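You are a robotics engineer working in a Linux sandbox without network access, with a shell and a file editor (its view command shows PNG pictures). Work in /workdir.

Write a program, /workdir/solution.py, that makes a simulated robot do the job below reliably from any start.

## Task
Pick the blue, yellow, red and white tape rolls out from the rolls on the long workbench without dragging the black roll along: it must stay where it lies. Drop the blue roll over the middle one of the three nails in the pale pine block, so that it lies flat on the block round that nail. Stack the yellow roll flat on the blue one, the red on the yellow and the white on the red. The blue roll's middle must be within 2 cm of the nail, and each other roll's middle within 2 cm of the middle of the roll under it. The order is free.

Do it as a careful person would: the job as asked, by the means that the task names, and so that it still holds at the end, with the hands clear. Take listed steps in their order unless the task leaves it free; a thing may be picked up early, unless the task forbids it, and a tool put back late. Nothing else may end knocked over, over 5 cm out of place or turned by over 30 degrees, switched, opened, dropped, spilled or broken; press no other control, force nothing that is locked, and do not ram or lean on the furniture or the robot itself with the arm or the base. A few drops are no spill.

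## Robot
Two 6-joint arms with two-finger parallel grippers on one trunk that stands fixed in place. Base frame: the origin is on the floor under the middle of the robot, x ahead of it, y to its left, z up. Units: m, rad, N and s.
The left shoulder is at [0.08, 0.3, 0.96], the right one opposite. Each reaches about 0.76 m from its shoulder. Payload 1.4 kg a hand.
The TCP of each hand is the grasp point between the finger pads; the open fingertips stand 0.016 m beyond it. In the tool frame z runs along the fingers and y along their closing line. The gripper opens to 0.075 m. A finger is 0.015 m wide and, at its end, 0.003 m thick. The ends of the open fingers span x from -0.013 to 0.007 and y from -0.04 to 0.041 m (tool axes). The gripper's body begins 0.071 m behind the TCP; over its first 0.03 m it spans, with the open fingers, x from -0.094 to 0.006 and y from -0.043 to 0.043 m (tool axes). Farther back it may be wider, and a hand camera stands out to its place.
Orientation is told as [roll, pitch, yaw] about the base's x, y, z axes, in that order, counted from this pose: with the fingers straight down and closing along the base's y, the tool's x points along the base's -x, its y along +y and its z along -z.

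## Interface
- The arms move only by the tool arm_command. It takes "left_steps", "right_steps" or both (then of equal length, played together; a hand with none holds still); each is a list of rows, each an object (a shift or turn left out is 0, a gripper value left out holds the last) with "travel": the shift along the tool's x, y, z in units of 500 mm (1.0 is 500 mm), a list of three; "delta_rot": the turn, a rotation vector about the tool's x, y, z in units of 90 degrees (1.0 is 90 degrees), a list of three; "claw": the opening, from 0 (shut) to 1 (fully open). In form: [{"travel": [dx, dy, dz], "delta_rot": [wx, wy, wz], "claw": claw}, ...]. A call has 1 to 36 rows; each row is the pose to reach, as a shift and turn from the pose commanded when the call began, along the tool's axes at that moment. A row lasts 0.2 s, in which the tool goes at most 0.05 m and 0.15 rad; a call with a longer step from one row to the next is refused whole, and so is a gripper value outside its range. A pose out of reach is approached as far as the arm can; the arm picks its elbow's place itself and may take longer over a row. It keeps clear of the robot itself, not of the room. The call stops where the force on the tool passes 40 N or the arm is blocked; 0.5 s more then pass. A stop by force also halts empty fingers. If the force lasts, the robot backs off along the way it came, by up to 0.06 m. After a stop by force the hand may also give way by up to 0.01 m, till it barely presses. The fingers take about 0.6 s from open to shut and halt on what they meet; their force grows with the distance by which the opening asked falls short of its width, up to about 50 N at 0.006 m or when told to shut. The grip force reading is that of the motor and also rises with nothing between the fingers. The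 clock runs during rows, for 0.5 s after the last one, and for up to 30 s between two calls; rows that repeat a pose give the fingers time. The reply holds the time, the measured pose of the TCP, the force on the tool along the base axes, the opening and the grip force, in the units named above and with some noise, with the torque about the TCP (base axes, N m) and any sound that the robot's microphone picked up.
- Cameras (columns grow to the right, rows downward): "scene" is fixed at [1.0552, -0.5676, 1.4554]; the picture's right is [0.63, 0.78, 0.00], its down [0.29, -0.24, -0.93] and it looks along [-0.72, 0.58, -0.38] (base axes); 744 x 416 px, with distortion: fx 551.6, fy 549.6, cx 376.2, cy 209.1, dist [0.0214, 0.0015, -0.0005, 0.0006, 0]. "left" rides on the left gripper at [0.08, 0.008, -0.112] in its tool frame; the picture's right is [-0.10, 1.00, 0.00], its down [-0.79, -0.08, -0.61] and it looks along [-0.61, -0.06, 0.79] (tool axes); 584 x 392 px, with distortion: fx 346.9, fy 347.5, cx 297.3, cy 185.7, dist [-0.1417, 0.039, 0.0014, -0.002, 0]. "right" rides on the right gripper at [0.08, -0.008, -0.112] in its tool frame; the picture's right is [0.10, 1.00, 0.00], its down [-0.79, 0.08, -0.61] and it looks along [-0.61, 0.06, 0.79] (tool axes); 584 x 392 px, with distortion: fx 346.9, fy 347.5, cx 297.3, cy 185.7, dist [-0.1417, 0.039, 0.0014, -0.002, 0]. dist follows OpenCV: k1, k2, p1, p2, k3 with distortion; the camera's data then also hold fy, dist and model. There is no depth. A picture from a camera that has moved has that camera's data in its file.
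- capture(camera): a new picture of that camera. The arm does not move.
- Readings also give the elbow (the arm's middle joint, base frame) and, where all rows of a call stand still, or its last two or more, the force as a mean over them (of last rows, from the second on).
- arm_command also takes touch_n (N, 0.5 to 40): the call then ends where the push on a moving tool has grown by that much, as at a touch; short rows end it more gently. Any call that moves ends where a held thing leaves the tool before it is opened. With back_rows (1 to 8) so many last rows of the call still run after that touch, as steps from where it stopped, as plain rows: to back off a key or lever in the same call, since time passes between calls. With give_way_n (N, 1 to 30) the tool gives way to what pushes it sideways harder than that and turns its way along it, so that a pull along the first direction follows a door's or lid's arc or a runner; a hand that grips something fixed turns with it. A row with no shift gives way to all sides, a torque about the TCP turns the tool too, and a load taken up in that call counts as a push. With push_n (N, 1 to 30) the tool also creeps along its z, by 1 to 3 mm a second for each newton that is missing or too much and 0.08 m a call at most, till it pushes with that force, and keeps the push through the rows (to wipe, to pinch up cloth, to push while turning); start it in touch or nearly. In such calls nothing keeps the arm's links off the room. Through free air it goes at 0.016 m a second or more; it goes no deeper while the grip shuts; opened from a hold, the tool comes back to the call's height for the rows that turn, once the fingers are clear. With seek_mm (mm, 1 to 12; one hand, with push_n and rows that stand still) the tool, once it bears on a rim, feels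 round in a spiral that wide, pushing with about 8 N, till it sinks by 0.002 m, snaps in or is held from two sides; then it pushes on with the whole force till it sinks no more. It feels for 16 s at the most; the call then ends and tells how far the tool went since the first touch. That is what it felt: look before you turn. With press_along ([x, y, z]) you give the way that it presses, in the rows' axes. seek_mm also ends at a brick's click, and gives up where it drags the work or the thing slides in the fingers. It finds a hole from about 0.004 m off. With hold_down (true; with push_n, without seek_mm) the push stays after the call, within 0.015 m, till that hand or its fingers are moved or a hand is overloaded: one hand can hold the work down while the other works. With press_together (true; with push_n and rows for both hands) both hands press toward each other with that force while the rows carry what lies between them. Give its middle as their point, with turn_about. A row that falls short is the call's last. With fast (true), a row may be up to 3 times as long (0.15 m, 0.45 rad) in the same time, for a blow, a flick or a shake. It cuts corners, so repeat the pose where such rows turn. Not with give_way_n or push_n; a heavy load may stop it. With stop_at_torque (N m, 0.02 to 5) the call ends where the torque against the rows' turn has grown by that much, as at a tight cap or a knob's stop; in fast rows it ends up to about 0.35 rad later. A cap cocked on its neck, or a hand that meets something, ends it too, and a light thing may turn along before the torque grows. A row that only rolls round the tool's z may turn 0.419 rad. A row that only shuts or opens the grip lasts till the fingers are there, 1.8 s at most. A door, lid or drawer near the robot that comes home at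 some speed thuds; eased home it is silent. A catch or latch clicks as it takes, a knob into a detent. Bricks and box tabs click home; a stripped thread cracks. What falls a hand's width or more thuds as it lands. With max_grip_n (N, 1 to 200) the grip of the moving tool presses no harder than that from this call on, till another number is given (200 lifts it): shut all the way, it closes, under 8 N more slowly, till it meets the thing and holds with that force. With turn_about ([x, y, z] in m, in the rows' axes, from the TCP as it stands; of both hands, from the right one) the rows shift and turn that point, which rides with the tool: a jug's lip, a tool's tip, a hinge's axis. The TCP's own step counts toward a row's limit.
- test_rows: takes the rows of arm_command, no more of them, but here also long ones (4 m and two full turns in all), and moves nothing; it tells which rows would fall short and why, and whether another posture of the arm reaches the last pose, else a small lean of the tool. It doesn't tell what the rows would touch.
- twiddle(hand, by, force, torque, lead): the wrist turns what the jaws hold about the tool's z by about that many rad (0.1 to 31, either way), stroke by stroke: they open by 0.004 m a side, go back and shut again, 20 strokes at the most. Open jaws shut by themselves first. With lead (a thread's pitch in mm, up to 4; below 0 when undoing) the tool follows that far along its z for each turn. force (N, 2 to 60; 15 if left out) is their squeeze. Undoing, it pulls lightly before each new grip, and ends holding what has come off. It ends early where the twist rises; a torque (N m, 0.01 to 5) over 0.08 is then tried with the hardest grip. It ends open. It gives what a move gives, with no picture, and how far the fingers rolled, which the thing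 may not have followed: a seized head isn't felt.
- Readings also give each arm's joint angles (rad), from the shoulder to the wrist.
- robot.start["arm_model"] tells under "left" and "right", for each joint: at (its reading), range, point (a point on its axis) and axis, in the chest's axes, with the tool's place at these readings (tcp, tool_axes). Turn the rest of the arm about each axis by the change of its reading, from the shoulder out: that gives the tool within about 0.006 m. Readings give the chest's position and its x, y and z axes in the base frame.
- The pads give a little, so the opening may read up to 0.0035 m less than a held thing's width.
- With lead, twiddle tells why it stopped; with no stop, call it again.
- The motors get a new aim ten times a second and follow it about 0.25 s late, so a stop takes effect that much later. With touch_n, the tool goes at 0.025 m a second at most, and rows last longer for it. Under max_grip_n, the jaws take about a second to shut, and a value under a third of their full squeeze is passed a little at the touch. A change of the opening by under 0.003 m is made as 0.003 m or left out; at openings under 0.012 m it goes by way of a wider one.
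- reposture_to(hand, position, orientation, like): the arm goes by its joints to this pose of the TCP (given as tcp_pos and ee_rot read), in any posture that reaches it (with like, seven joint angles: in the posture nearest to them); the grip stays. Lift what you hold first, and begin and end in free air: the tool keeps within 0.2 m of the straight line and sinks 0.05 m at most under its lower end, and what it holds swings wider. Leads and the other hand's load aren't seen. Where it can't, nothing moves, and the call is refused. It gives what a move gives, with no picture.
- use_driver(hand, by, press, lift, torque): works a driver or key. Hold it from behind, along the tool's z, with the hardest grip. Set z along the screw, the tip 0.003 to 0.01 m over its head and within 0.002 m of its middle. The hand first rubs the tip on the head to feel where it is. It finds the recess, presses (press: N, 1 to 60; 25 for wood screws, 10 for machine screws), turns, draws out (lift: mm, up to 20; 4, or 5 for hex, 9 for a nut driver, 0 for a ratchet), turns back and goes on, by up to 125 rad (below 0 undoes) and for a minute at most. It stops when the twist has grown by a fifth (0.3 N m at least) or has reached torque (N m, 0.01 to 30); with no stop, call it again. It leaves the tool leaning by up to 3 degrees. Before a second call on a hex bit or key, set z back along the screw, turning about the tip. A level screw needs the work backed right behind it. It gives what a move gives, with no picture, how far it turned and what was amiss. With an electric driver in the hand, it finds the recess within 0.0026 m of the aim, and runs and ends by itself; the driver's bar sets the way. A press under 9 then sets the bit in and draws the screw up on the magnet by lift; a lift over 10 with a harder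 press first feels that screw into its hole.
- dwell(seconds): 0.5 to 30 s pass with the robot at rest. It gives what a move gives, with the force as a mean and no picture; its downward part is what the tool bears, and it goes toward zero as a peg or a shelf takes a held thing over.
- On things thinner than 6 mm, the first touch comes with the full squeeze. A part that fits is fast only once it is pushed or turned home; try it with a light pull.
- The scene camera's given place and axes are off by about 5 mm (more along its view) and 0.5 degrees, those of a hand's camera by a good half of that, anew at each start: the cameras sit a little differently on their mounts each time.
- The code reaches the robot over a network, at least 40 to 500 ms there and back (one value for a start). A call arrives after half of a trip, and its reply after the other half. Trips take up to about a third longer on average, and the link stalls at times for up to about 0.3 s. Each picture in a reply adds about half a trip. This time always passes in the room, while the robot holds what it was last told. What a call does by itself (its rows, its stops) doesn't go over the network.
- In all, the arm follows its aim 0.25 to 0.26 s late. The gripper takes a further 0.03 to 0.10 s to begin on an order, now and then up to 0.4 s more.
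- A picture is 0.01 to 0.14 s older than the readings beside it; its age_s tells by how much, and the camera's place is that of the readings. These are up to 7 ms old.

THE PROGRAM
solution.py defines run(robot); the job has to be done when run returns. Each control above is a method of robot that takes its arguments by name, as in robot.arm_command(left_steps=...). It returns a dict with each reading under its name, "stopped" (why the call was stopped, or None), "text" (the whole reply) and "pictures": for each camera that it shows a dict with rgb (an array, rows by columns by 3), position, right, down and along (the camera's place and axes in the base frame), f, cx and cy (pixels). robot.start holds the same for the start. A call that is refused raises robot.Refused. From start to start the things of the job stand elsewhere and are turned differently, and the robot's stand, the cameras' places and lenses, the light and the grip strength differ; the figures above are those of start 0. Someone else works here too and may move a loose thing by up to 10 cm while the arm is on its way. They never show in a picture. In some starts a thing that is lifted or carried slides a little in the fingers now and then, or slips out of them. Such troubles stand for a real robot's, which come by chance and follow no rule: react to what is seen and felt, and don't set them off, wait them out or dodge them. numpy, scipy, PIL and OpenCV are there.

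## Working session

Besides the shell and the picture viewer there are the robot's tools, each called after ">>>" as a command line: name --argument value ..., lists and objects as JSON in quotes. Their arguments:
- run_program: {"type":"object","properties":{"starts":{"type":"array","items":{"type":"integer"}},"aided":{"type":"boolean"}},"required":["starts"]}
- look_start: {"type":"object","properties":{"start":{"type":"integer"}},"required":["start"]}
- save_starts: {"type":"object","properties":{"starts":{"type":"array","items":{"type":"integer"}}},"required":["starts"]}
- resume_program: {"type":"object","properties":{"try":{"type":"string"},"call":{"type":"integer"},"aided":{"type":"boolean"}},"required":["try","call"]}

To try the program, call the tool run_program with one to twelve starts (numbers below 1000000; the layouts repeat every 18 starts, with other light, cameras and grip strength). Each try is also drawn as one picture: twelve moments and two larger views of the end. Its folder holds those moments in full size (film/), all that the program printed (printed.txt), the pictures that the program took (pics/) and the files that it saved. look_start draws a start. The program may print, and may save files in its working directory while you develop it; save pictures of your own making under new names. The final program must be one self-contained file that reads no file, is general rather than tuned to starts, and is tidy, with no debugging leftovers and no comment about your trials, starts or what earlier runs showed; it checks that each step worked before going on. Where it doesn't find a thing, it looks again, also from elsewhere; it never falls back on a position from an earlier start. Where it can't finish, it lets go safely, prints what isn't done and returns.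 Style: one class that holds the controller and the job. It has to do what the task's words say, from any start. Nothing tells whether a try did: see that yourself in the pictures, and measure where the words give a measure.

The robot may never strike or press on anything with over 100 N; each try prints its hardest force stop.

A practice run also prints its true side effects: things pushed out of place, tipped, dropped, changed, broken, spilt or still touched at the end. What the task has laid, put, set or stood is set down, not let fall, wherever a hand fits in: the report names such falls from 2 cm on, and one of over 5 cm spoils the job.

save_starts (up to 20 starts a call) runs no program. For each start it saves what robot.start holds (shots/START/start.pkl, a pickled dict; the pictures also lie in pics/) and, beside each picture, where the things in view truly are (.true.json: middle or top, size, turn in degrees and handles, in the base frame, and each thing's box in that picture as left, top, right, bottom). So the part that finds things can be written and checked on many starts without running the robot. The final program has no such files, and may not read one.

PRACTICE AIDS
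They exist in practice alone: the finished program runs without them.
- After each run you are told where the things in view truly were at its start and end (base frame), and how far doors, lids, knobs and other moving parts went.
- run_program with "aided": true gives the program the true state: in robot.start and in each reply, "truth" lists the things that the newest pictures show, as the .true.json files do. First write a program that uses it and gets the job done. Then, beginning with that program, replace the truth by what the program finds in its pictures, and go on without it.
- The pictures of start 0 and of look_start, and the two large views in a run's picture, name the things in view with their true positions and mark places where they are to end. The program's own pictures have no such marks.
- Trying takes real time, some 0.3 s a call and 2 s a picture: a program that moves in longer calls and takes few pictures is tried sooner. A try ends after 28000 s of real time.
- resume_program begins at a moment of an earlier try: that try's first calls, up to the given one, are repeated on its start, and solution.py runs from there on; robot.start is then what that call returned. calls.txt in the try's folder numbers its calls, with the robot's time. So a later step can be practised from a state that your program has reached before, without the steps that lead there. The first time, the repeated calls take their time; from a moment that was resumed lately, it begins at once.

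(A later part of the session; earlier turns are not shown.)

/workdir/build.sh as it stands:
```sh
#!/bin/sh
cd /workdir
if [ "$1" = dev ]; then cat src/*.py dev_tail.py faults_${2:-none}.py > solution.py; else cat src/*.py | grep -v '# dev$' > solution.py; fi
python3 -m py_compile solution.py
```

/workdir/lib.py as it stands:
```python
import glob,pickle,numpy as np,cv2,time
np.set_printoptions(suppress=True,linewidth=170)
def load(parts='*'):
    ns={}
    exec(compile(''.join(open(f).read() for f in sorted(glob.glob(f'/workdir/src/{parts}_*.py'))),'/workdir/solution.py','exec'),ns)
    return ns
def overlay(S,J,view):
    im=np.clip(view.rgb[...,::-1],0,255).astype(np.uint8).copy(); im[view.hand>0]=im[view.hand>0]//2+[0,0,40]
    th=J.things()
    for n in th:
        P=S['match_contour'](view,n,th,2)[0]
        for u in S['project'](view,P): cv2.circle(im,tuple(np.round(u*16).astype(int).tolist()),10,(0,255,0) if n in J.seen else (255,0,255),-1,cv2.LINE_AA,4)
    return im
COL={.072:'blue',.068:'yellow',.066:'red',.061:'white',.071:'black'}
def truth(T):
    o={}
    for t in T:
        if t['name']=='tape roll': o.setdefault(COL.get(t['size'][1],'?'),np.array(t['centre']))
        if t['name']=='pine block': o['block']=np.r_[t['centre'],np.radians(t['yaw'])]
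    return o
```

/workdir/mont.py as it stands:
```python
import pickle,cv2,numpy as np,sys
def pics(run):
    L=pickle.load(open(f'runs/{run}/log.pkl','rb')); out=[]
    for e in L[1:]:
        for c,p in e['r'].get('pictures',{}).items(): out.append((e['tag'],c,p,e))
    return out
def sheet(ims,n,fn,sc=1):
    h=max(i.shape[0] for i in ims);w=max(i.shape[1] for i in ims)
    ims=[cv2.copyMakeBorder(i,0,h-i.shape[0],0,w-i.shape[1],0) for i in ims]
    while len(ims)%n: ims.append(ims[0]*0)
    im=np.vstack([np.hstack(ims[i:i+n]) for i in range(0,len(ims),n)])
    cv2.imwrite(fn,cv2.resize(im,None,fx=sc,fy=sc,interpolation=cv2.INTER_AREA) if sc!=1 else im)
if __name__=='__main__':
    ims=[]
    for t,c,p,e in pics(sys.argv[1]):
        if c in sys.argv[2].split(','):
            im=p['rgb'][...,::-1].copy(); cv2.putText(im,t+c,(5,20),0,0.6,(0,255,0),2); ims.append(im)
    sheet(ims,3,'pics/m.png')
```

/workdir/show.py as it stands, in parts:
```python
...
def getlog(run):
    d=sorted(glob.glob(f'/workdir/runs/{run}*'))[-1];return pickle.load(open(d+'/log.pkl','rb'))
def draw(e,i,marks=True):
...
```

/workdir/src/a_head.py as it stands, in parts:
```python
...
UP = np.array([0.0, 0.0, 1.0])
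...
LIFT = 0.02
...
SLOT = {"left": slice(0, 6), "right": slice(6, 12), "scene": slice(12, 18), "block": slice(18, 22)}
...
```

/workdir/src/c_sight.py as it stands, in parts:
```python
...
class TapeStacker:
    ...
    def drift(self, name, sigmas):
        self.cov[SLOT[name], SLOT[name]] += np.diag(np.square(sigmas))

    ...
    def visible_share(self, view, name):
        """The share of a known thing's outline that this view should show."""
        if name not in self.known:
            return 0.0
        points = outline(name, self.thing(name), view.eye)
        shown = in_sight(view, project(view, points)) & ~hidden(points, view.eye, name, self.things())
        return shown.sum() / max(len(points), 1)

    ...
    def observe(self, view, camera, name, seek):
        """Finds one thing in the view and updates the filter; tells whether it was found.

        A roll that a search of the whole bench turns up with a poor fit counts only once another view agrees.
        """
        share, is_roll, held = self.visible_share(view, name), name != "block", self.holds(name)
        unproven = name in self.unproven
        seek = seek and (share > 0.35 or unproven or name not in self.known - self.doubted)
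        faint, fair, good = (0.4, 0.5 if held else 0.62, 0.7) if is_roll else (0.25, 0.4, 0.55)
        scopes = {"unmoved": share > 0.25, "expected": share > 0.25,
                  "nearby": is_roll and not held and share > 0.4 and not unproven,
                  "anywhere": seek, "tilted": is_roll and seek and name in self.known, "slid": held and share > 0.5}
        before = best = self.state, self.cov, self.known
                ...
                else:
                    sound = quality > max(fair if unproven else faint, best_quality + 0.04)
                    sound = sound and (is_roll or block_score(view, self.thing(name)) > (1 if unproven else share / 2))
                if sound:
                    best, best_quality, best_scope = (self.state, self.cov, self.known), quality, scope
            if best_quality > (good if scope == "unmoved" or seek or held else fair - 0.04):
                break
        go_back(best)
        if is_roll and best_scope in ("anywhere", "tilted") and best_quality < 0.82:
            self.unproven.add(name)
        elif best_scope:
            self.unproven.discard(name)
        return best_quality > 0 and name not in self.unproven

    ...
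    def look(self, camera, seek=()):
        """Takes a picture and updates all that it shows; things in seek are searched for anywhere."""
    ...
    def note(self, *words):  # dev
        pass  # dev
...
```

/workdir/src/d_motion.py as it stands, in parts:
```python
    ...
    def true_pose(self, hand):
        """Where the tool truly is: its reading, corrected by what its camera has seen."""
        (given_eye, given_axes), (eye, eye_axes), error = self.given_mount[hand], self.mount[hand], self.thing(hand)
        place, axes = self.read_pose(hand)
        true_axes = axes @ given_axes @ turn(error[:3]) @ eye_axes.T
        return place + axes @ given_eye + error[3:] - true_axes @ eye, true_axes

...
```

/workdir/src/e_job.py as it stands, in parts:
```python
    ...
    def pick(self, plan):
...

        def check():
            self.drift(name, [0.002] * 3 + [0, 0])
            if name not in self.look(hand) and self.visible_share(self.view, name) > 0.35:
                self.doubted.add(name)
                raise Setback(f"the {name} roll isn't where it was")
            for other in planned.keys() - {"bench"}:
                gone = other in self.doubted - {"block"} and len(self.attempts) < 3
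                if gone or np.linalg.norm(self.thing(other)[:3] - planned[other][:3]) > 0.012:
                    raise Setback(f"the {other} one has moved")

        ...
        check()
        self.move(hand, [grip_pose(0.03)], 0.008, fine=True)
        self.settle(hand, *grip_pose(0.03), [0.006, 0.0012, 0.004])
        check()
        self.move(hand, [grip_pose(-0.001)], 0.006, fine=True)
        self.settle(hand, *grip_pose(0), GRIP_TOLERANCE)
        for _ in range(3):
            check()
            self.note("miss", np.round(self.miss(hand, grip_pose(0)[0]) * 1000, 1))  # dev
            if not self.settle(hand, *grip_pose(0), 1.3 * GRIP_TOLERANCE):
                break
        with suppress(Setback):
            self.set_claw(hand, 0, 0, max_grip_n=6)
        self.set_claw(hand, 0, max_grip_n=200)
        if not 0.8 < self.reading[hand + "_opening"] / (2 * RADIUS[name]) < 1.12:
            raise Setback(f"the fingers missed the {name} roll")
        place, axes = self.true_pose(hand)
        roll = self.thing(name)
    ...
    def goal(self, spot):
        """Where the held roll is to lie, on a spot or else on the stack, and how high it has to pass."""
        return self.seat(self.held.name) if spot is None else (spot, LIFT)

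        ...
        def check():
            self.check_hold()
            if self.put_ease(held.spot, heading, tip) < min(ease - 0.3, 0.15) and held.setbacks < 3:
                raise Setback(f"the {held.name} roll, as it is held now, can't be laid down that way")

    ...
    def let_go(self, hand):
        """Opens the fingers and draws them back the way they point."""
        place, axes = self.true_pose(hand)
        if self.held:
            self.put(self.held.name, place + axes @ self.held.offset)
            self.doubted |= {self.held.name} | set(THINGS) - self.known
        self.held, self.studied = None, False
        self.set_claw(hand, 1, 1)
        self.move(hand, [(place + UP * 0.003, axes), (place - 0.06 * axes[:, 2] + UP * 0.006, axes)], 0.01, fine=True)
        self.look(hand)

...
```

>>> run_program --starts '[872447,486592,738241,545169]' --aided true

```text
start 872447: the program ran to its end; ended at 371 s after 237 calls; force stops 0; side effects: none; picture: runs/042_start872447/film.png
truly, at the start (base frame, m): tape roll middle [0.61, 0.088, 0.977], turned -180.0 degrees; pine block middle [0.617, -0.111, 0.96], turned -83.0 degrees; tape roll middle [0.605, 0.08, 0.958], turned 180.0 degrees; tape roll middle [0.654, 0.065, 0.939], turned -180.0 degrees; tape roll middle [0.599, 0.055, 0.939], turned -180.0 degrees; third started nail middle [0.625, -0.18, 0.995], slid to 0.0 (shut 0.0, open 0.023); tape roll middle [0.62, 0.13, 0.939], turned -180.0 degrees; second started nail middle [0.617, -0.111, 0.995], slid to 0.0 (shut 0.0, open 0.023); first started nail middle [0.609, -0.042, 0.995], slid to 0.0 (shut 0.0, open 0.023); bench vice spindle handle middle [0.382, 0.695, 0.966], turned to -0.0 degrees (shut 0.0,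 open 4320.0); hex key drawer middle [0.749, -0.41, 0.72], slid to 0.0 (shut 0.0, open 0.296); flat file middle [0.787, 0.25, 0.943], turned -89.0 degrees; bench vice moving jaw middle [0.52, 0.695, 1.025], slid to -0.0 (shut 0.0, open 0.072); drill bit drawer middle [0.749, -0.41, 0.627], slid to 0.0 (shut 0.0, open 0.296)
truly, at the end (base frame, m): tape roll middle [0.616, -0.115, 0.999], turned 170.0 degrees; pine block middle [0.617, -0.111, 0.96], turned -83.0 degrees; tape roll middle [0.616, -0.115, 1.018], turned -176.0 degrees; tape roll middle [0.618, -0.116, 1.037], turned 173.0 degrees; tape roll middle [0.617, -0.116, 1.056], turned -133.0 degrees; third started nail middle [0.625, -0.181, 0.995], slid to 0.0 (shut 0.0, open 0.023); tape roll middle [0.616, 0.133, 0.939], turned -180.0 degrees; first started nail middle [0.609, -0.042, 0.995], slid to 0.0 (shut 0.0, open 0.023); bench vice spindle handle middle [0.382, 0.695, 0.966], turned to -0.0 degrees (shut 0.0, open 4320.0); bench vice moving jaw middle [0.52, 0.695, 1.025], slid to -0.0 (shut 0.0, open 0.072)
truly, parts that move: third started nail slides from 0 (shut) to 23 (open) mm: 0 at the start, 0 to 0 on the way, 0 at the end; second started nail slides from 0 (shut) to 23 (open) mm: 0 at the start, 0 to 0 on the way, 0 at the end; first started nail slides from 0 (shut) to 23 (open) mm: 0 at the start, 0 to 0 on the way, 0 at the end; bench vice spindle handle turns from 0 (shut) to 4320 (open) degrees: -0 at the start, -0 to -0 on the way, -0 at the end; hex key drawer slides from 0 (shut) to 296 (open) mm: 0 at the start, 0 to 0 on the way, 0 at the end; bench vice moving jaw slides from 0 (shut) to 72 (open) mm: -0 at the start, -0 to -0 on the way, -0 at the end; drill bit drawer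 slides from 0 (shut) to 296 (open) mm: 0 at the start, 0 to 0 on the way, 0 at the end; second slotted screw turns from 0 (shut) to 720 (open) degrees: 0 at the start, 0 to 0 on the way, 0 at the end
Setback: INJECTED abort blue lean 65
  moved in retreat: {}
Setback: INJECTED abort yellow lean 60
  moved in retreat: {}
Setback: the red roll isn't where it was
  moved in retreat: {'white': [-4.0, 3.0, 0.0], 'black': [-4.0, 2.0, 0.0]}
Setback: INJECTED abort red lean 53
  moved in retreat: {'white': [-3.0, 2.0, 0.0]}
Setback: INJECTED abort red lean 53
  moved in retreat: {'white': [-1.0, 0.0, 0.0], 'black': [0.0, 1.0, 0.0]}
Setback: INJECTED abort white lean 53
  moved in retreat: {}
Done: the four rolls are stacked round the middle nail.
calls 238 cpu 40

start 486592: the program ran to its end; ended at 330 s after 208 calls; force stops 0; side effects: none; picture: runs/042_start486592/film.png
truly, at the start (base frame, m): tape roll middle [0.61, 0.038, 0.977], turned -180.0 degrees; pine block middle [0.612, -0.161, 0.96], turned -123.0 degrees; tape roll middle [0.605, 0.03, 0.958], turned 180.0 degrees; tape roll middle [0.654, 0.015, 0.939], turned -180.0 degrees; tape roll middle [0.599, 0.005, 0.939], turned -180.0 degrees; third started nail middle [0.573, -0.219, 0.995], slid to 0.0 (shut 0.0, open 0.023); second started nail middle [0.612, -0.161, 0.995], slid to 0.0 (shut 0.0, open 0.023); tape roll middle [0.62, 0.08, 0.939], turned -180.0 degrees; first started nail middle [0.651, -0.103, 0.995], slid to 0.0 (shut 0.0, open 0.023); bench vice spindle handle middle [0.382, 0.645, 0.966], turned to -0.0 degrees (shut 0.0, open 4320.0); bench vice moving jaw middle [0.52, 0.645, 1.025], slid to -0.0 (shut 0.0, open 0.072); hex key drawer middle [0.749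, -0.46, 0.72], slid to 0.0 (shut 0.0, open 0.296); bench vice swivel body middle [0.616, 0.645, 1.017], turned to 0.0 degrees (shut -45.0, open 45.0); flat file middle [0.787, 0.2, 0.943], turned -89.0 degrees
truly, at the end (base frame, m): tape roll middle [0.613, -0.16, 0.999], turned 168.0 degrees; pine block middle [0.612, -0.161, 0.96], turned -123.0 degrees; tape roll middle [0.614, -0.161, 1.018], turned 162.0 degrees; tape roll middle [0.615, -0.162, 1.037], turned 165.0 degrees; tape roll middle [0.616, -0.161, 1.056], turned 162.0 degrees; third started nail middle [0.573, -0.219, 0.995], slid to 0.0 (shut 0.0, open 0.023); first started nail middle [0.651, -0.103, 0.995], slid to 0.0 (shut 0.0, open 0.023); bench vice spindle handle middle [0.382, 0.645, 0.966], turned to -0.0 degrees (shut 0.0, open 4320.0); tape roll middle [0.611, 0.085, 0.939], turned -180.0 degrees; bench vice moving jaw middle [0.52, 0.645, 1.025], slid to -0.0 (shut 0.0, open 0.072); bench vice swivel body middle [0.616, 0.645, 1.017], turned to 0.0 degrees (shut -45.0, open 45.0)
truly, parts that move: third started nail slides from 0 (shut) to 23 (open) mm: 0 at the start, 0 to 0 on the way, 0 at the end; second started nail slides from 0 (shut) to 23 (open) mm: 0 at the start, 0 to 0 on the way, 0 at the end; first started nail slides from 0 (shut) to 23 (open) mm: 0 at the start, 0 to 0 on the way, 0 at the end; bench vice spindle handle turns from 0 (shut) to 4320 (open) degrees: -0 at the start, -0 to -0 on the way, -0 at the end; bench vice moving jaw slides from 0 (shut) to 72 (open) mm: -0 at the start, -0 to -0 on the way, -0 at the end; hex key drawer slides from 0 (shut) to 296 (open) mm: 0 at the start, 0 to 0 on the way, 0 at the end; bench vice swivel body turns from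 -45 (shut) to 45 (open) degrees: 0 at the start, 0 to 0 on the way, 0 at the end; second slotted screw turns from 0 (shut) to 720 (open) degrees: 0 at the start, 0 to 0 on the way, 0 at the end
Setback: INJECTED abort blue lean 58
  moved in retreat: {}
Setback: INJECTED abort yellow lean 58
  moved in retreat: {}
Setback: INJECTED abort red lean 53
  moved in retreat: {'white': [-9.0, 7.0, 0.0], 'black': [-9.0, 5.0, 0.0]}
Setback: the blue one has moved
  moved in retreat: {}
Setback: INJECTED abort red lean 55
  moved in retreat: {'white': [-1.0, 1.0, 0.0]}
Setback: INJECTED abort white lean 53
  moved in retreat: {}
Done: the four rolls are stacked round the middle nail.
calls 209 cpu 31

start 738241: the program ran to its end; ended at 405 s after 326 calls; force stops 0; side effects: none; picture: runs/042_start738241/film.png
truly, at the start (base frame, m): tape roll middle [0.56, 0.088, 0.977], turned -180.0 degrees; pine block middle [0.565, -0.11, 0.96], turned 131.0 degrees; tape roll middle [0.555, 0.08, 0.958], turned 180.0 degrees; tape roll middle [0.604, 0.065, 0.939], turned -180.0 degrees; tape roll middle [0.549, 0.055, 0.939], turned -180.0 degrees; tape roll middle [0.57, 0.13, 0.939], turned -180.0 degrees; second started nail middle [0.565, -0.11, 0.995], slid to 0.0 (shut 0.0, open 0.023); third started nail middle [0.519, -0.057, 0.995], slid to 0.0 (shut 0.0, open 0.023); first started nail middle [0.611, -0.163, 0.995], slid to 0.0 (shut 0.0, open 0.023); bench vice spindle handle middle [0.332, 0.695, 0.966], turned to -0.0 degrees (shut 0.0, open 4320.0); hex key middle [0.683, -0.315, 0.706], turned -89.0 degrees; hex key middle [0.683, -0.436, 0.706], turned -92.0 degrees; hex key drawer middle [0.699, -0.41, 0.72], slid to 0.0 (shut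 0.0, open 0.296)
truly, at the end (base frame, m): tape roll middle [0.571, -0.107, 0.999], turned 168.0 degrees; pine block middle [0.565, -0.11, 0.96], turned 131.0 degrees; tape roll middle [0.574, -0.105, 1.018], turned 170.0 degrees; tape roll middle [0.574, -0.106, 1.037], turned 170.0 degrees; tape roll middle [0.577, -0.104, 1.056], turned -128.0 degrees; first started nail middle [0.611, -0.163, 0.995], slid to 0.0 (shut 0.0, open 0.023); third started nail middle [0.519, -0.057, 0.995], slid to 0.0 (shut 0.0, open 0.023); tape roll middle [0.57, 0.13, 0.939], turned 180.0 degrees; flat file middle [0.737, 0.25, 0.943], turned -89.0 degrees; bench vice moving jaw middle [0.47, 0.695, 1.025], slid to -0.0 (shut 0.0, open 0.072); bench vice spindle handle middle [0.332, 0.695, 0.966], turned to -0.0 degrees (shut 0.0, open 4320.0)
truly, parts that move: second started nail slides from 0 (shut) to 23 (open) mm: 0 at the start, 0 to 0 on the way, 0 at the end; third started nail slides from 0 (shut) to 23 (open) mm: 0 at the start, 0 to 0 on the way, 0 at the end; first started nail slides from 0 (shut) to 23 (open) mm: 0 at the start, 0 to 0 on the way, 0 at the end; bench vice spindle handle turns from 0 (shut) to 4320 (open) degrees: -0 at the start, -0 to -0 on the way, -0 at the end; hex key drawer slides from 0 (shut) to 296 (open) mm: 0 at the start, 0 to 0 on the way, 0 at the end; bench vice moving jaw slides from 0 (shut) to 72 (open) mm: -0 at the start, -0 to -0 on the way, -0 at the end; bench vice swivel body turns from -45 (shut) to 45 (open) degrees: 0 at the start, 0 to 0 on the way, 0 at the end; second slotted screw turns from 0 (shut) to 720 (open) degrees: 0 at the start, 0 to 0 on the way, 0 at the end
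Setback: INJECTED abort blue lean 55
  moved in retreat: {}
Setback: INJECTED abort yellow lean 53
  moved in retreat: {}
Setback: INJECTED abort red lean 42
  moved in retreat: {}
Setback: the blue one has moved
  moved in retreat: {}
Setback: INJECTED abort red lean 42
  moved in retreat: {}
Setback: the blue one has moved
  moved in retreat: {}
Setback: INJECTED abort white lean 42
  moved in retreat: {}
Done: the four rolls are stacked round the middle nail.
calls 327 cpu 47

start 545169: the program ran to its end; ended at 231 s after 190 calls; force stops 0; side effects: none; picture: runs/042_start545169/film.png
truly, at the start (base frame, m): tape roll middle [0.56, 0.238, 0.977], turned -180.0 degrees; pine block middle [0.552, 0.032, 0.96], turned 9.0 degrees; tape roll middle [0.555, 0.23, 0.958], turned 180.0 degrees; tape roll middle [0.604, 0.215, 0.939], turned -180.0 degrees; tape roll middle [0.549, 0.205, 0.939], turned -180.0 degrees; tape roll middle [0.57, 0.28, 0.939], turned -180.0 degrees; first started nail middle [0.483, 0.022, 0.995], slid to 0.0 (shut 0.0, open 0.023); second started nail middle [0.552, 0.032, 0.995], slid to 0.0 (shut 0.0, open 0.023); hex key middle [0.683, -0.286, 0.706], turned -92.0 degrees; third started nail middle [0.621, 0.042, 0.995], slid to 0.0 (shut 0.0, open 0.023); hex key middle [0.683, -0.165, 0.706], turned -89.0 degrees; hex key drawer middle [0.699, -0.26, 0.72], slid to 0.0 (shut 0.0, open 0.296); flat file middle [0.737, 0.4, 0.943], turned -89.0 degrees
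truly, at the end (base frame, m): tape roll middle [0.556, 0.027, 0.999], turned 164.0 degrees; pine block middle [0.552, 0.032, 0.96], turned 9.0 degrees; tape roll middle [0.563, 0.023, 1.018], turned -145.0 degrees; tape roll middle [0.564, 0.023, 1.037], turned 157.0 degrees; tape roll middle [0.567, 0.021, 1.056], turned 126.0 degrees; tape roll middle [0.57, 0.28, 0.939], turned -180.0 degrees; first started nail middle [0.483, 0.022, 0.995], slid to 0.0 (shut 0.0, open 0.023); third started nail middle [0.621, 0.042, 0.995], slid to 0.0 (shut 0.0, open 0.023); flat file middle [0.737, 0.4, 0.943], turned -89.0 degrees; flat screwdriver middle [0.792, 0.405, 0.943], turned -91.0 degrees
truly, parts that move: first started nail slides from 0 (shut) to 23 (open) mm: 0 at the start, 0 to 0 on the way, 0 at the end; second started nail slides from 0 (shut) to 23 (open) mm: 0 at the start, 0 to 0 on the way, 0 at the end; third started nail slides from 0 (shut) to 23 (open) mm: 0 at the start, 0 to 0 on the way, 0 at the end; hex key drawer slides from 0 (shut) to 296 (open) mm: 0 at the start, 0 to 0 on the way, 0 at the end; first slotted screw turns from 0 (shut) to 720 (open) degrees: 0 at the start, 0 to 0 on the way, 0 at the end; second slotted screw turns from 0 (shut) to 720 (open) degrees: 0 at the start, 0 to 0 on the way, 0 at the end
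Setback: INJECTED abort blue lean 45
  moved in retreat: {}
Setback: INJECTED abort yellow lean 48
  moved in retreat: {}
Setback: INJECTED abort red lean 40
  moved in retreat: {}
Setback: INJECTED abort red lean 48
  moved in retreat: {}
Setback: INJECTED abort white lean 53
  moved in retreat: {}
Done: the four rolls are stacked round the middle nail.
calls 191 cpu 24
```

```bash
cd /workdir && for s in 872447 486592 738241; do echo == $s; grep -n -B7 -A4 -E "SETBACK the" runs/042_start$s/notes.txt | grep -v "err " | cut -c1-230; done
```

```text
== 872447
172-[94]   cmd l 4 t152 lag [0.  1.7 5.4] F [-9.  3. -2.] op 0.075 0.1 tcp [0.6244 0.0893 0.9723] 
173-[95] look l whi:u100/100/80 bla:u100/79/78 red:u100/61/93 yel:u100/36/55,e43/36/56 blu:u100/31/60,e33/31/60
175-[96]   cmd l 6 t155 lag [-0.7  0.3  5.6] F [-15.   7.  -3.] op 0.075 0.1 tcp [0.6464 0.0804 0.9498] 
176-[97] look l whi:u100/95/85 bla:u100/53/69,e51/53/68 red!:u100/45/34,e31/45/26,n51/45/60
178:[97] SETBACK the red roll isn't where it was
179-[98]   cmd l 2 t157 lag [-0.5  0.3  6. ] F [-8.  3. -2.] op 0.075 0.2 tcp [0.6471 0.0816 0.9501] 
180-[99]   cmd l 8 t160 lag [ 1.9  0.4 -5.1] F [12. -5.  2.] op 0.075 0.0 tcp [0.6063 0.098  0.9831] 
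181-[100] look l whi:u100/100/84 bla:u100/79/73 blu:u100/65/91 red:u100/65/92 yel:u100/38/80 blo!:u100/45/33,e39/45/33
== 486592
192-[107]   cmd r 11 t171 lag [-3.7 -1.2 -0.8] F [-6. -2. -5.] op 0.0748 0.2 tcp [ 0.5428 -0.181   1.0896] 
193-[108] scene 1.36 1.36 [  0.  -2.   2. -10.] [  0.  -2.   2. -10.]
194-[109] look r yel:u100/91/97 red:u100/86/93 whi:u100/76/80 bla:u100/53/72 blu:u100/46/7,e65/46/86 blo!:u100/30/16,e71/30/17
196-[110]   cmd r 3 t175 lag [-4.  -0.5 -0.5] F [-5. -1. -3.] op 0.0748 0.1 tcp [ 0.574  -0.1807  1.0706] 
197-[111] look r yel:u100/100/94 red:u100/72/96 whi:u100/63/79 blu:u100/52/85 bla:u100/40/76 blo!:u100/30/16,e63/30/16
199:[111] SETBACK the blue one has moved
200-[112]   cmd r 2 t177 lag [-3.9 -0.6 -0.3] F [-5. -0. -3.] op 0.0748 0.0 tcp [ 0.5733 -0.1791  1.071 ] 
201-[113]   cmd r 8 t180 lag [ 3.5  0.8 -8.4] F [ 2.  1. -0.] op 0.0748 0.2 tcp [ 0.5375 -0.1881  1.1091] 
202-[114] look r yel:u100/100/96 red:u100/88/96 bla:u100/88/79 whi:u100/65/82 blu:u100/33/82
== 738241
188-[103] travel left 3 room 0.038 slack 0.043
189-[104]   cmd l 2 t120 lag [ 2.3 -2.8 -2.5] F [ 8. -4.  2.] op 0.0751 0.0 tcp [0.5481 0.0871 1.0156] 
190-[105] look l yel:u100/100/91 whi:u100/80/92 red:u100/70/94 blu:u100/69/76 bla:u100/56/69,e-13/56/0 blo:u100/67/45,e58/67/45
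192-[106]   cmd l 3 t122 lag [-4.1  0.6  1. ] F [-6.  2. -2.] op 0.0751 0.0 tcp [0.5599 0.0846 0.998 ] 
193-[107] look l whi:u100/93/89 yel:u100/86/88 blu:u100/73/55,e68/73/56,n73/73/82 red:u100/69/93 bla:u100/68/69,e8/68/0 blo:u100/63/43,e63/63/43
195:[107] SETBACK the blue one has moved
196-[108]   cmd l 2 t123 lag [-4.   0.3  1.4] F [-7.  2. -2.] op 0.0751 0.0 tcp [0.5604 0.0848 0.9987] 
197-[109]   cmd l 8 t125 lag [ 2.8 -2.3 -4.9] F [ 4. -1.  1.] op 0.0751 0.0 tcp [0.5303 0.0984 1.0426] 
198-[110] look l yel:u100/100/85 whi:u100/74/94 red:u100/72/93 bla:u100/43/77 blo:u100/75/49,e76/75/49
--
306-[167] travel left 3 room 0.039 slack 0.041
307-[168]   cmd l 2 t199 lag [ 3.9 -0.4 -2.9] F [ 7. -4.  2.] op 0.0751 0.0 tcp [0.5511 0.0887 1.0149] 
308-[169] look l yel:u100/100/88 whi:u100/81/92 red:u100/70/93 blu:u100/69/76 bla:u100/56/74 blo:u100/67/49,e66/67/49
310-[170]   cmd l 3 t201 lag [-3.2  1.8 -0.5] F [-7.  4. -3.] op 0.0751 0.0 tcp [0.5592 0.0808 0.9964] 
311-[171] look l whi:u100/98/86 yel:u100/76/91 blu:u100/73/55,e67/73/55,n74/73/79 bla:u100/71/67,e8/71/0 red:u100/68/93 blo:u100/63/45,e66/63/45
313:[171] SETBACK the blue one has moved
314-[172]   cmd l 2 t203 lag [-3.2  1.9 -0.3] F [-6.  4. -2.] op 0.0751 0.2 tcp [0.5607 0.0831 0.9966] 
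315-[173]   cmd l 8 t205 lag [ 2.9 -1.5 -3.6] F [ 6. -2.  1.] op 0.0751 0.0 tcp [0.5303 0.0955 1.044 ] 
316-[174] look l yel:u100/100/86 red:u100/73/93 whi:u100/72/94 bla:u100/39/78 blo:u100/75/48,e74/75/48
```

```bash
cd /workdir && grep -E "^\[(102|105|107|110|112|114)\].*(err|look)" runs/042_start738241/notes.txt | cut -c1-200; echo; grep -E "^\[(10[0-9]|111|114|11[5-9])\].*(err|look|plan)" runs/042_start486592/notes.txt | cut -c1-200; python3 - <<'E'
import sys;sys.path.insert(0,'/workdir')
from show import *
A=getlog('042_start738241');B=getlog('042_start486592');C=getlog('042_start872447')
sheet([draw(A[i],i) for i in (105,107,110)]+[draw(B[i],i) for i in (109,111)]+[draw(C[97],97)],3,'pics/alarms_042.png',1.0)
E
```

```text
[105] look l yel:u100/100/91 whi:u100/80/92 red:u100/70/94 blu:u100/69/76 bla:u100/56/69,e-13/56/0 blo:u100/67/45,e58/67/45
[105]    err blo[ 2 -3  0] blu[ 2 -3  1] yel[ 2 -2  1] red[ 3 -1  0] whi[ 2 -1  1] bla[ 2 -1  1] cam [ 0.1 -0.4 -1.1] [ 3.  1. -2.]
[107] look l whi:u100/93/89 yel:u100/86/88 blu:u100/73/55,e68/73/56,n73/73/82 red:u100/69/93 bla:u100/68/69,e8/68/0 blo:u100/63/43,e63/63/43
[107]    err blo[ 3 -3  0] blu[ 18 -28  -4] yel[ 2 -2  1] red[ 3 -1  0] whi[ 2 -1  1] bla[ 2 -1  1] cam [ 0.1 -0.3 -1.2] [ 3.  2. -2.]
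[110] look l yel:u100/100/85 whi:u100/74/94 red:u100/72/93 bla:u100/43/77 blo:u100/75/49,e76/75/49
[110]    err blo[ 2 -3  0] blu[ 18 -29  -4] yel[ 2 -2  1] red[ 3 -2  0] whi[ 2 -1  1] bla[ 2 -1  1] cam [ 0.1 -0.5 -1.2] [ 3.  1. -2.]
[114] look r yel:u100/100/96 bla:u100/89/81 whi:u100/71/91 red:u100/70/93 blu!:u100/34/5,e-1/34/0 blo:u100/34/73
[114]    err blo[ 3 -5  0] blu[ 19 -30  -4] yel[ 3 -4  1] red[ 4 -3  0] whi[ 3 -3  1] bla[ 3 -3  1] cam [ 0.3  0.3 -0.1] [ 7. -4.  1.]

[100] look l whi:u100/100/82 bla:u100/84/75 red:u100/60/91 blu:u100/38/68,e51/38/70
[100]    err blo[ 1 -3  0] blu[ 0 -3  1] yel[ 1 -2  1] red[ 1 -2  0] whi[ 0 -2  0] bla[-1 -2  0] cam [ 1.7 -0.5  2.7] [ 1. -3. -1.]
[102] look l whi:u100/96/83 bla:u100/62/76 red:u100/43/68,e41/43/68
[102]    err blo[ 1 -3  0] blu[ 0 -3  1] yel[ 1 -3  1] red[ 1 -3  0] whi[ 0 -3  0] bla[-2 -3  0] cam [ 1.5 -0.4  2.7] [ 0. -4. -2.]
[105] look l whi:u100/100/42,e97/100/69 bla:u100/85/73 blu:u100/65/54,e78/65/55,n84/65/80 red:u100/63/55,e60/63/56,n64/63/94 yel:u100/31/67,e59/31/67 blo:u100/31/32,e34/31/32
[105]    err blo[ 2 -2  0] blu[ 13 -18   3] yel[ 2 -2  0] red[ 8 -8  0] whi[ 9 -8  0] bla[ 8 -7  0] cam [ 1.5 -0.8  2.7] [10. -5. -2.]
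[105] plan yellow right [48. 14.] [ 0.60171345 -0.34269024  0.9395     -0.         -0.        ] 0.86 0.14
[109] look r yel:u100/91/97 red:u100/86/93 whi:u100/76/80 bla:u100/53/72 blu:u100/46/7,e65/46/86 blo!:u100/30/16,e71/30/17
[109]    err blo[ 3 -4  0] blu[  6 -10   2] yel[ 7 -9  1] red[ 10 -10   0] whi[10 -9  0] bla[10 -9  0] cam [-1.  -0.5 -1.8] [ 2. -9.  3.]
[111] look r yel:u100/100/94 red:u100/72/96 whi:u100/63/79 blu:u100/52/85 bla:u100/40/76 blo!:u100/30/16,e63/30/16
[111]    err blo[ 2 -4  0] blu[ 5 -9  2] yel[ 6 -9  1] red[ 9 -9  0] whi[ 9 -8  0] bla[ 9 -8  0] cam [-0.8 -0.3 -1.8] [ 2. -7.  3.]
[114] look r yel:u100/100/96 red:u100/88/96 bla:u100/88/79 whi:u100/65/82 blu:u100/33/82
[114]    err blo[ 2 -3  0] blu[ 5 -9  2] yel[ 6 -8  1] red[ 9 -9  0] whi[ 8 -8  0] bla[ 9 -8  0] cam [-0.8 -0.2 -1.8] [ 1. -6.  3.]
[114] plan red left [ 55. -26.] [0.56921787 0.15642676 0.9395     0.         0.        ] 0.4 0.55
[117] look l blu:u100/100/91 whi:u100/88/86 yel:u100/85/84 bla:u100/69/73 red:u100/69/95 blo:u100/51/25,e48/51/25
[117]    err blo[ 3 -3  0] blu[ 7 -8  1] yel[ 7 -8  1] red[ 9 -8  0] whi[ 9 -7  0] bla[ 9 -7  0] cam [ 1.6 -1.   2.7] [12. -4. -1.]
[119] look l whi:u100/100/83 bla:u100/72/74 blu:u100/70/83 red:u100/65/96 yel:u100/55/65,e73/55/64 blo!:u100/44/29,e37/44/29
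[119]    err blo[ 3 -3  0] blu[ 7 -8  1] yel[ 7 -8  1] red[ 9 -8  0] whi[ 9 -7  0] bla[ 9 -7  0] cam [ 1.6 -1.   2.6] [12. -4. -1.]
```

View /workdir/pics/alarms_042.png

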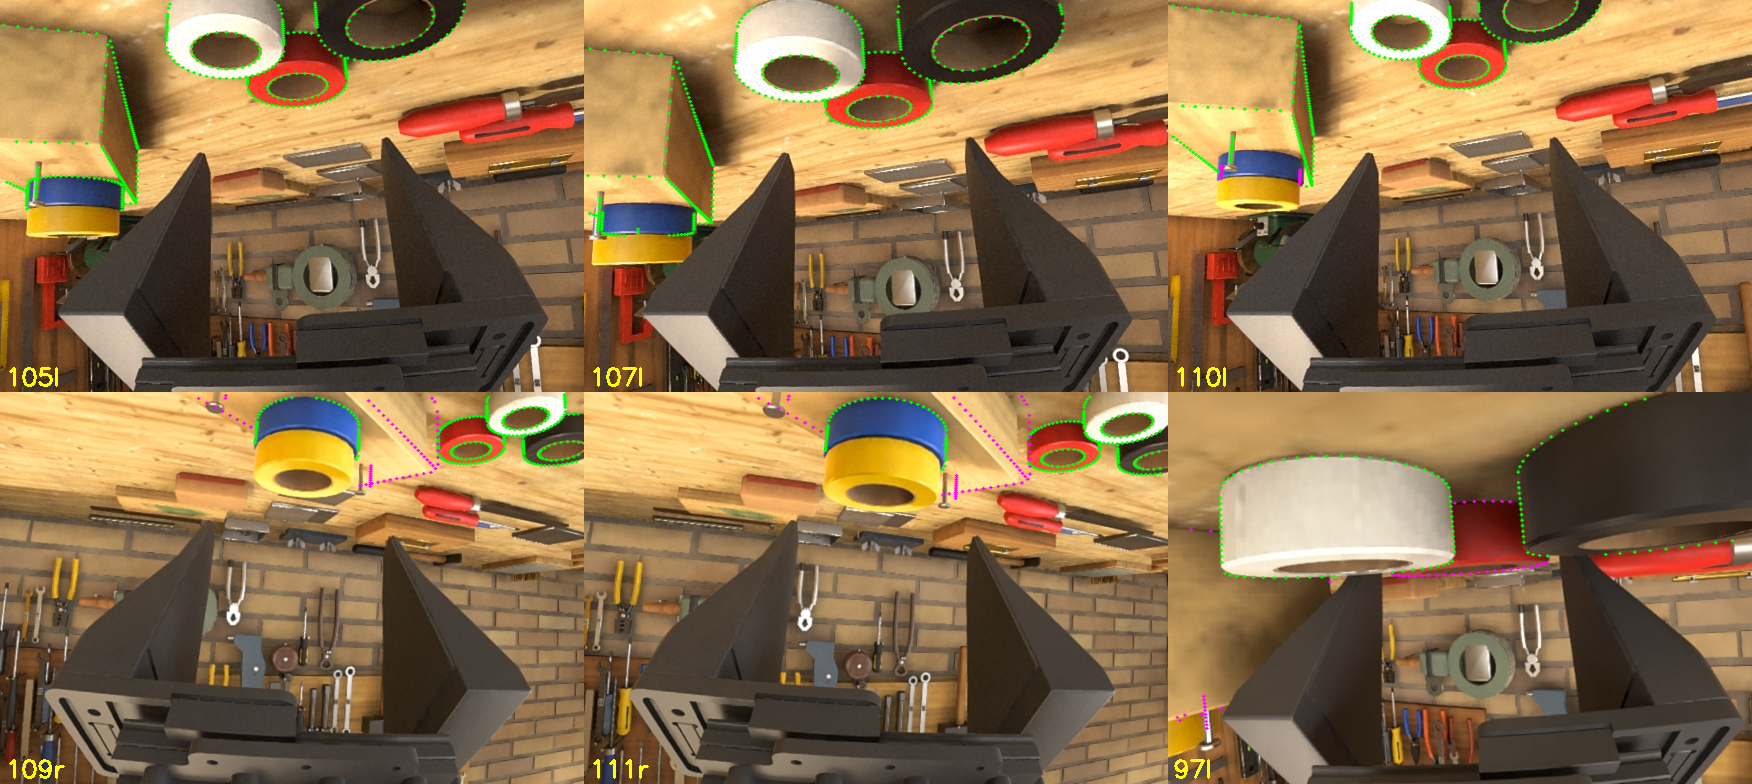

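```bash
cd /workdir && grep -E "plan|SETBACK|put ease" runs/042_start738241/notes.txt | cut -c1-150; grep -E "^\[(11[0-9]|12[0-9]|13[0-2])\].*(err|look)" runs/042_start738241/notes.txt | cut -c1-170
for d in runs/038_* runs/039_* runs/041_*; do echo -n "$(basename $d | cut -c10-):$(wc -l < $d/calls.txt) "; done; echo; cat t_mirage2.py | head -50; ls runs/*/log.pkl | wc -l
```

```text
[12] plan blue right [55. 38.] None 0.98 0.0
[21] SETBACK INJECTED abort blue lean 55
[24] plan blue right [65. 38.] None 0.96 0.0
[38] put ease 0.83 tip 0.00 None
[55] plan yellow right [53. 37.] None 0.98 0.0
[63] SETBACK INJECTED abort yellow lean 53
[66] plan yellow right [60. 42.] None 0.95 0.0
[80] put ease 1.00 tip 0.00 None
[90] plan red left [ 42. -23.] [0.52486658 0.21334222 0.9395     0.         0.        ] 0.98 0.33
[100] SETBACK INJECTED abort red lean 42
[103] plan red left [ 42. -23.] [0.52486301 0.21369882 0.9395     0.         0.        ] 0.9 0.37
[107] SETBACK the blue one has moved
[110] plan yellow right [42. 20.] [ 0.52931251 -0.23125095  0.9395     -0.         -0.        ] 1.0 0.11
[124] put ease 1.00 tip 0.00 [ 0.52931251 -0.23125095  0.9395     -0.         -0.        ]
[136] plan yellow right [42.  8.] None 1.0 0.0
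[148] put ease 1.00 tip 0.00 None
[155] plan red left [ 42. -24.] [0.52488132 0.21186774 0.9395     0.         0.        ] 0.96 0.28
[164] SETBACK INJECTED abort red lean 42
[167] plan red left [ 42. -23.] [0.52487138 0.21286244 0.9395     0.         0.        ] 0.9 0.28
[171] SETBACK the blue one has moved
[174] plan yellow right [42. 20.] [ 0.52930202 -0.23020201  0.9395     -0.         -0.        ] 1.0 0.11
[189] put ease 1.00 tip 0.00 [ 0.52930202 -0.23020201  0.9395     -0.         -0.        ]
[198] plan yellow right [42.  8.] None 1.0 0.0
[210] put ease 1.00 tip 0.00 None
[218] plan red left [ 42. -23.] [0.52487231 0.21276858 0.9395     0.         0.        ] 0.98 0.21
[233] put ease 1.00 tip 0.00 [0.52487231 0.21276858 0.9395     0.         0.        ]
[242] plan red right [63. 48.] None 0.59 0.17
[256] put ease 1.00 tip 0.00 None
[265] plan white left [ 42. -61.] [0.52644854 0.05514649 0.9395     0.         0.        ] 0.94 0.09
[276] SETBACK INJECTED abort white lean 42
[279] plan white left [ 50. -66.] [0.52645071 0.05492891 0.9395     0.         0.        ] 0.91 0.1
[292] put ease 1.00 tip 0.00 [0.52645071 0.05492891 0.9395     0.         0.        ]
[302] plan white right [50. -3.] None 0.92 0.01
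[315] put ease 1.00 tip 0.00 None
[110] look l yel:u100/100/85 whi:u100/74/94 red:u100/72/93 bla:u100/43/77 blo:u100/75/49,e76/75/49
[110]    err blo[ 2 -3  0] blu[ 18 -29  -4] yel[ 2 -2  1] red[ 3 -2  0] whi[ 2 -1  1] bla[ 2 -1  1] cam [ 0.1 -0.5 -1.2] [ 3.  1. -2.]
[114] look r yel:u100/100/96 bla:u100/89/81 whi:u100/71/91 red:u100/70/93 blu!:u100/34/5,e-1/34/0 blo:u100/34/73
[114]    err blo[ 3 -5  0] blu[ 19 -30  -4] yel[ 3 -4  1] red[ 4 -3  0] whi[ 3 -3  1] bla[ 3 -3  1] cam [ 0.3  0.3 -0.1] [ 7. -4.  1.]
[116] look r yel:u100/100/95 bla:u100/88/79 red:u100/68/94 whi:u100/64/93 blu!:u100/34/4,e-11/34/0 blo:u100/33/69
[116]    err blo[ 3 -4  0] blu[ 18 -30  -4] yel[ 3 -3  1] red[ 3 -2  0] whi[ 2 -2  1] bla[ 2 -2  1] cam [ 0.4  0.4 -0.2] [ 6. -3.  1.]
[118] look r yel:u100/100/93 red:u100/64/87 bla:u100/58/75 whi:u100/51/91 blu!:u100/35/5,e-8/35/0 blo:u100/38/65
[118]    err blo[ 2 -3  0] blu[ 17 -29  -4] yel[ 3 -2  1] red[ 2 -2  0] whi[ 2 -2  1] bla[ 2 -2  0] cam [ 0.4  0.5 -0.2] [ 5. -1.  1.]
[120] look r yel:u100/100/91 red:u100/50/75 blu!:u100/37/5,e4/37/0 bla:u100/35/79 blo:u100/38/57
[120]    err blo[ 1 -4  0] blu[ 17 -29  -4] yel[ 2 -3  1] red[ 2 -2  0] whi[ 1 -2  1] bla[ 1 -2  0] cam [ 0.5  0.6 -0.2] [ 5. -1.  1.]
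[124] look r yel:u100/100/85 red:u100/72/95 blu:u100/62/5,e-2/62/0,n60/62/86 bla:u100/42/74 whi:u100/40/88
[124]    err blo[ 2 -3  0] blu[ 1 -3  2] yel[ 3 -2  1] red[ 2 -2  0] whi[ 2 -2  0] bla[ 2 -2  0] cam [ 0.5  0.5 -0.2] [ 6. -0.  1.]
[126] look r yel:u100/100/87 blu:u100/59/97 blo:u100/38/40,e47/38/40
[126]    err blo[ 3 -4  0] blu[ 2 -4  1] yel[ 1 -4 -1] red[ 3 -2  0] whi[ 2 -2  0] bla[ 2 -2  0] cam [ 0.2  0.3 -0.1] [ 5. -3.  0.]
[128] look r yel:u100/100/85 blo:u100/42/48,e49/42/49
[128]    err blo[ 3 -4  0] blu[ 2 -4  1] yel[ 1 -5  0] red[ 3 -3  0] whi[ 2 -3  0] bla[ 2 -3  0] cam [ 0.3  0.3 -0.1] [ 4. -4.  0.]
116108:128 178210:111 260442:155 260733:130 331922:138 397084:155 482838:130 490159:134 56423:159 634849:151 718205:159 924453:161 146838:161 149231:198 443897:126 489022:147 500703:158 553386:189 693401:173 698648:138 711250:137 829705:254 850786:137 89528:144 284822:126 368554:179 387469:135 437577:152 486592:130 545169:128 621316:132 738241:243 750465:168 79920:159 807605:136 872447:212 
from lib import *
import json,sys
from multiprocessing import Pool
S=load('[ab]')
B={0:(.565,-.11,-45),1:(.56,-.012,-177),2:(.604,-.116,-148),3:(.552,.032,9),4:(.558,-.062,126),5:(.617,-.111,-83),6:(.561,-.061,-9),7:(.565,-.11,131),8:(.561,-.01,32),9:(.553,-.12,-6),10:(.558,.033,-117),11:(.559,-.011,-75),12:(.562,-.111,119),13:(.566,-.114,-126),14:(.554,.028,-33),15:(.563,-.063,-51),16:(.612,-.161,-123),17:(.555,-.111,-15)}
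def one(d):
    cv2.setNumThreads(1)
    b=B[int(d.split('start')[-1])%18];true=np.array([b[0],b[1],.96,np.radians(b[2])]);out=[]
    for k,f in enumerate(sorted(glob.glob(d+'/pics/*_scene.png'))[1:5]):
        p=json.load(open(f[:-3]+'json'));p['rgb']=cv2.imread(f)[...,::-1].copy()
        v=S['make_view'](p);v.colours=S['colour_maps'](v,S['bench_tint'](v)[0])
        there,ts=S['search_block'](v,true,[.11,.11,0,np.pi/2]);here,hs=S['polish_block'](v,true)
        apart=np.linalg.norm(np.r_[there[:2]-true[:2],.1*np.sin(there[3]-true[3])])
        out.append((hs,ts,apart))
    return d[5:],np.linalg.norm(v.eye-true[:3]),out
if __name__=='__main__':
    R=Pool(4).map(one,[d for p in ('025','026','027','038','039') for d in sorted(glob.glob(f'runs/{p}_*'))])
    pickle.dump(R,open('/tmp/mir.pkl','wb'))
    for d,dist,out in sorted(R,key=lambda r:r[1]):
        if dist>1.0 or any(a>.03 for _,_,a in out): print(d,'%.2f'%dist,' '.join('%.2f/%.2f%s'%(h,t,'*' if a>.03 else ' ') for h,t,a in out))
    print(len(R),np.percentile([r[1] for r in R],[0,25,50,75,90,100]))
113
```

```bash
cd /workdir && python3 - <<'E'
def sub(p,a,b):
    s=open(p).read();assert s.count(a)==1,(p,a,s.count(a));open(p,'w').write(s.replace(a,b))
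e='src/e_job.py';c='src/c_sight.py'
sub(e,'''        """Opens the fingers and draws them back the way they point."""
        place, axes = self.true_pose(hand)
        if self.held:
''','''        """Opens the fingers, raises them off what lies behind their tips, and draws them back the way they point."""
        place, axes = self.true_pose(hand)
        rise = LIFT + 0.005
        if self.held:
            rise = min(rise, self.goal(self.held.spot)[1])
''')
sub(e,"[(place + UP * 0.003, axes), (place - 0.06","[(place + UP * rise, axes), (place - 0.06")
sub(e,'''        def check():
            self.drift(name, [0.002] * 3 + [0, 0])
            if name not in self.look(hand) and self.visible_share(self.view, name) > 0.35:
''','''        def check(telling_share=0.35):
            self.drift(name, [0.002] * 3 + [0, 0])
            if name not in self.look(hand) and self.visible_share(self.view, name) > telling_share:
''')
sub(e,'''            check()
            self.note("miss"''','''            check(telling_share=0.55)
            self.note("miss"''')
sub(c,'''        A roll that a search of the whole bench turns up with a poor fit counts only once another view agrees.
''','''        A roll that seems to have jumped, or that a search of the whole bench turns up with a poor fit, counts
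        only once another view agrees.
''')
sub(c,'''        if is_roll and best_scope in ("anywhere", "tilted") and best_quality < 0.82:
            self.unproven.add(name)
''','''        jumped = best_scope == "nearby" and np.linalg.norm((best[0] - before[0])[SLOT[name]][:3]) > 0.012
        if jumped or (is_roll and best_scope in ("anywhere", "tilted") and best_quality < 0.82):
            self.unproven.add(name)
            self.doubted.add(name)
''')
E
grep -n "unproven" src/*.py | cut -c1-170; ./build.sh dev abort
```

```text
src/c_sight.py:20:        self.known, self.doubted, self.unproven = set(), set(), set()
src/c_sight.py:209:        unproven = name in self.unproven
src/c_sight.py:210:        seek = seek and (share > 0.35 or unproven or name not in self.known - self.doubted)
src/c_sight.py:213:                  "nearby": is_roll and not held and share > 0.4 and not unproven,
src/c_sight.py:238:                    sound = quality > max(fair if unproven else faint, best_quality + 0.04)
src/c_sight.py:239:                    sound = sound and (is_roll or block_score(view, self.thing(name)) > (1 if unproven else share / 2))
src/c_sight.py:247:            self.unproven.add(name)
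src/c_sight.py:250:            self.unproven.discard(name)
src/c_sight.py:251:        return best_quality > 0 and name not in self.unproven
src/c_sight.py:291:        landmarks = [name for name in shares if shares[name] > 0.25 and name not in self.unproven]
src/c_sight.py:294:        order = sorted(shares, key=lambda name: (name in self.unproven, -shares[name] / (1 + (name == "block"))))
src/c_sight.py:306:        self.unproven |= {"block"} & self.known
src/d_motion.py:108:        return self.things(*without) | {"zone": self.thing(name) for name in self.unproven & {"block"}}
```

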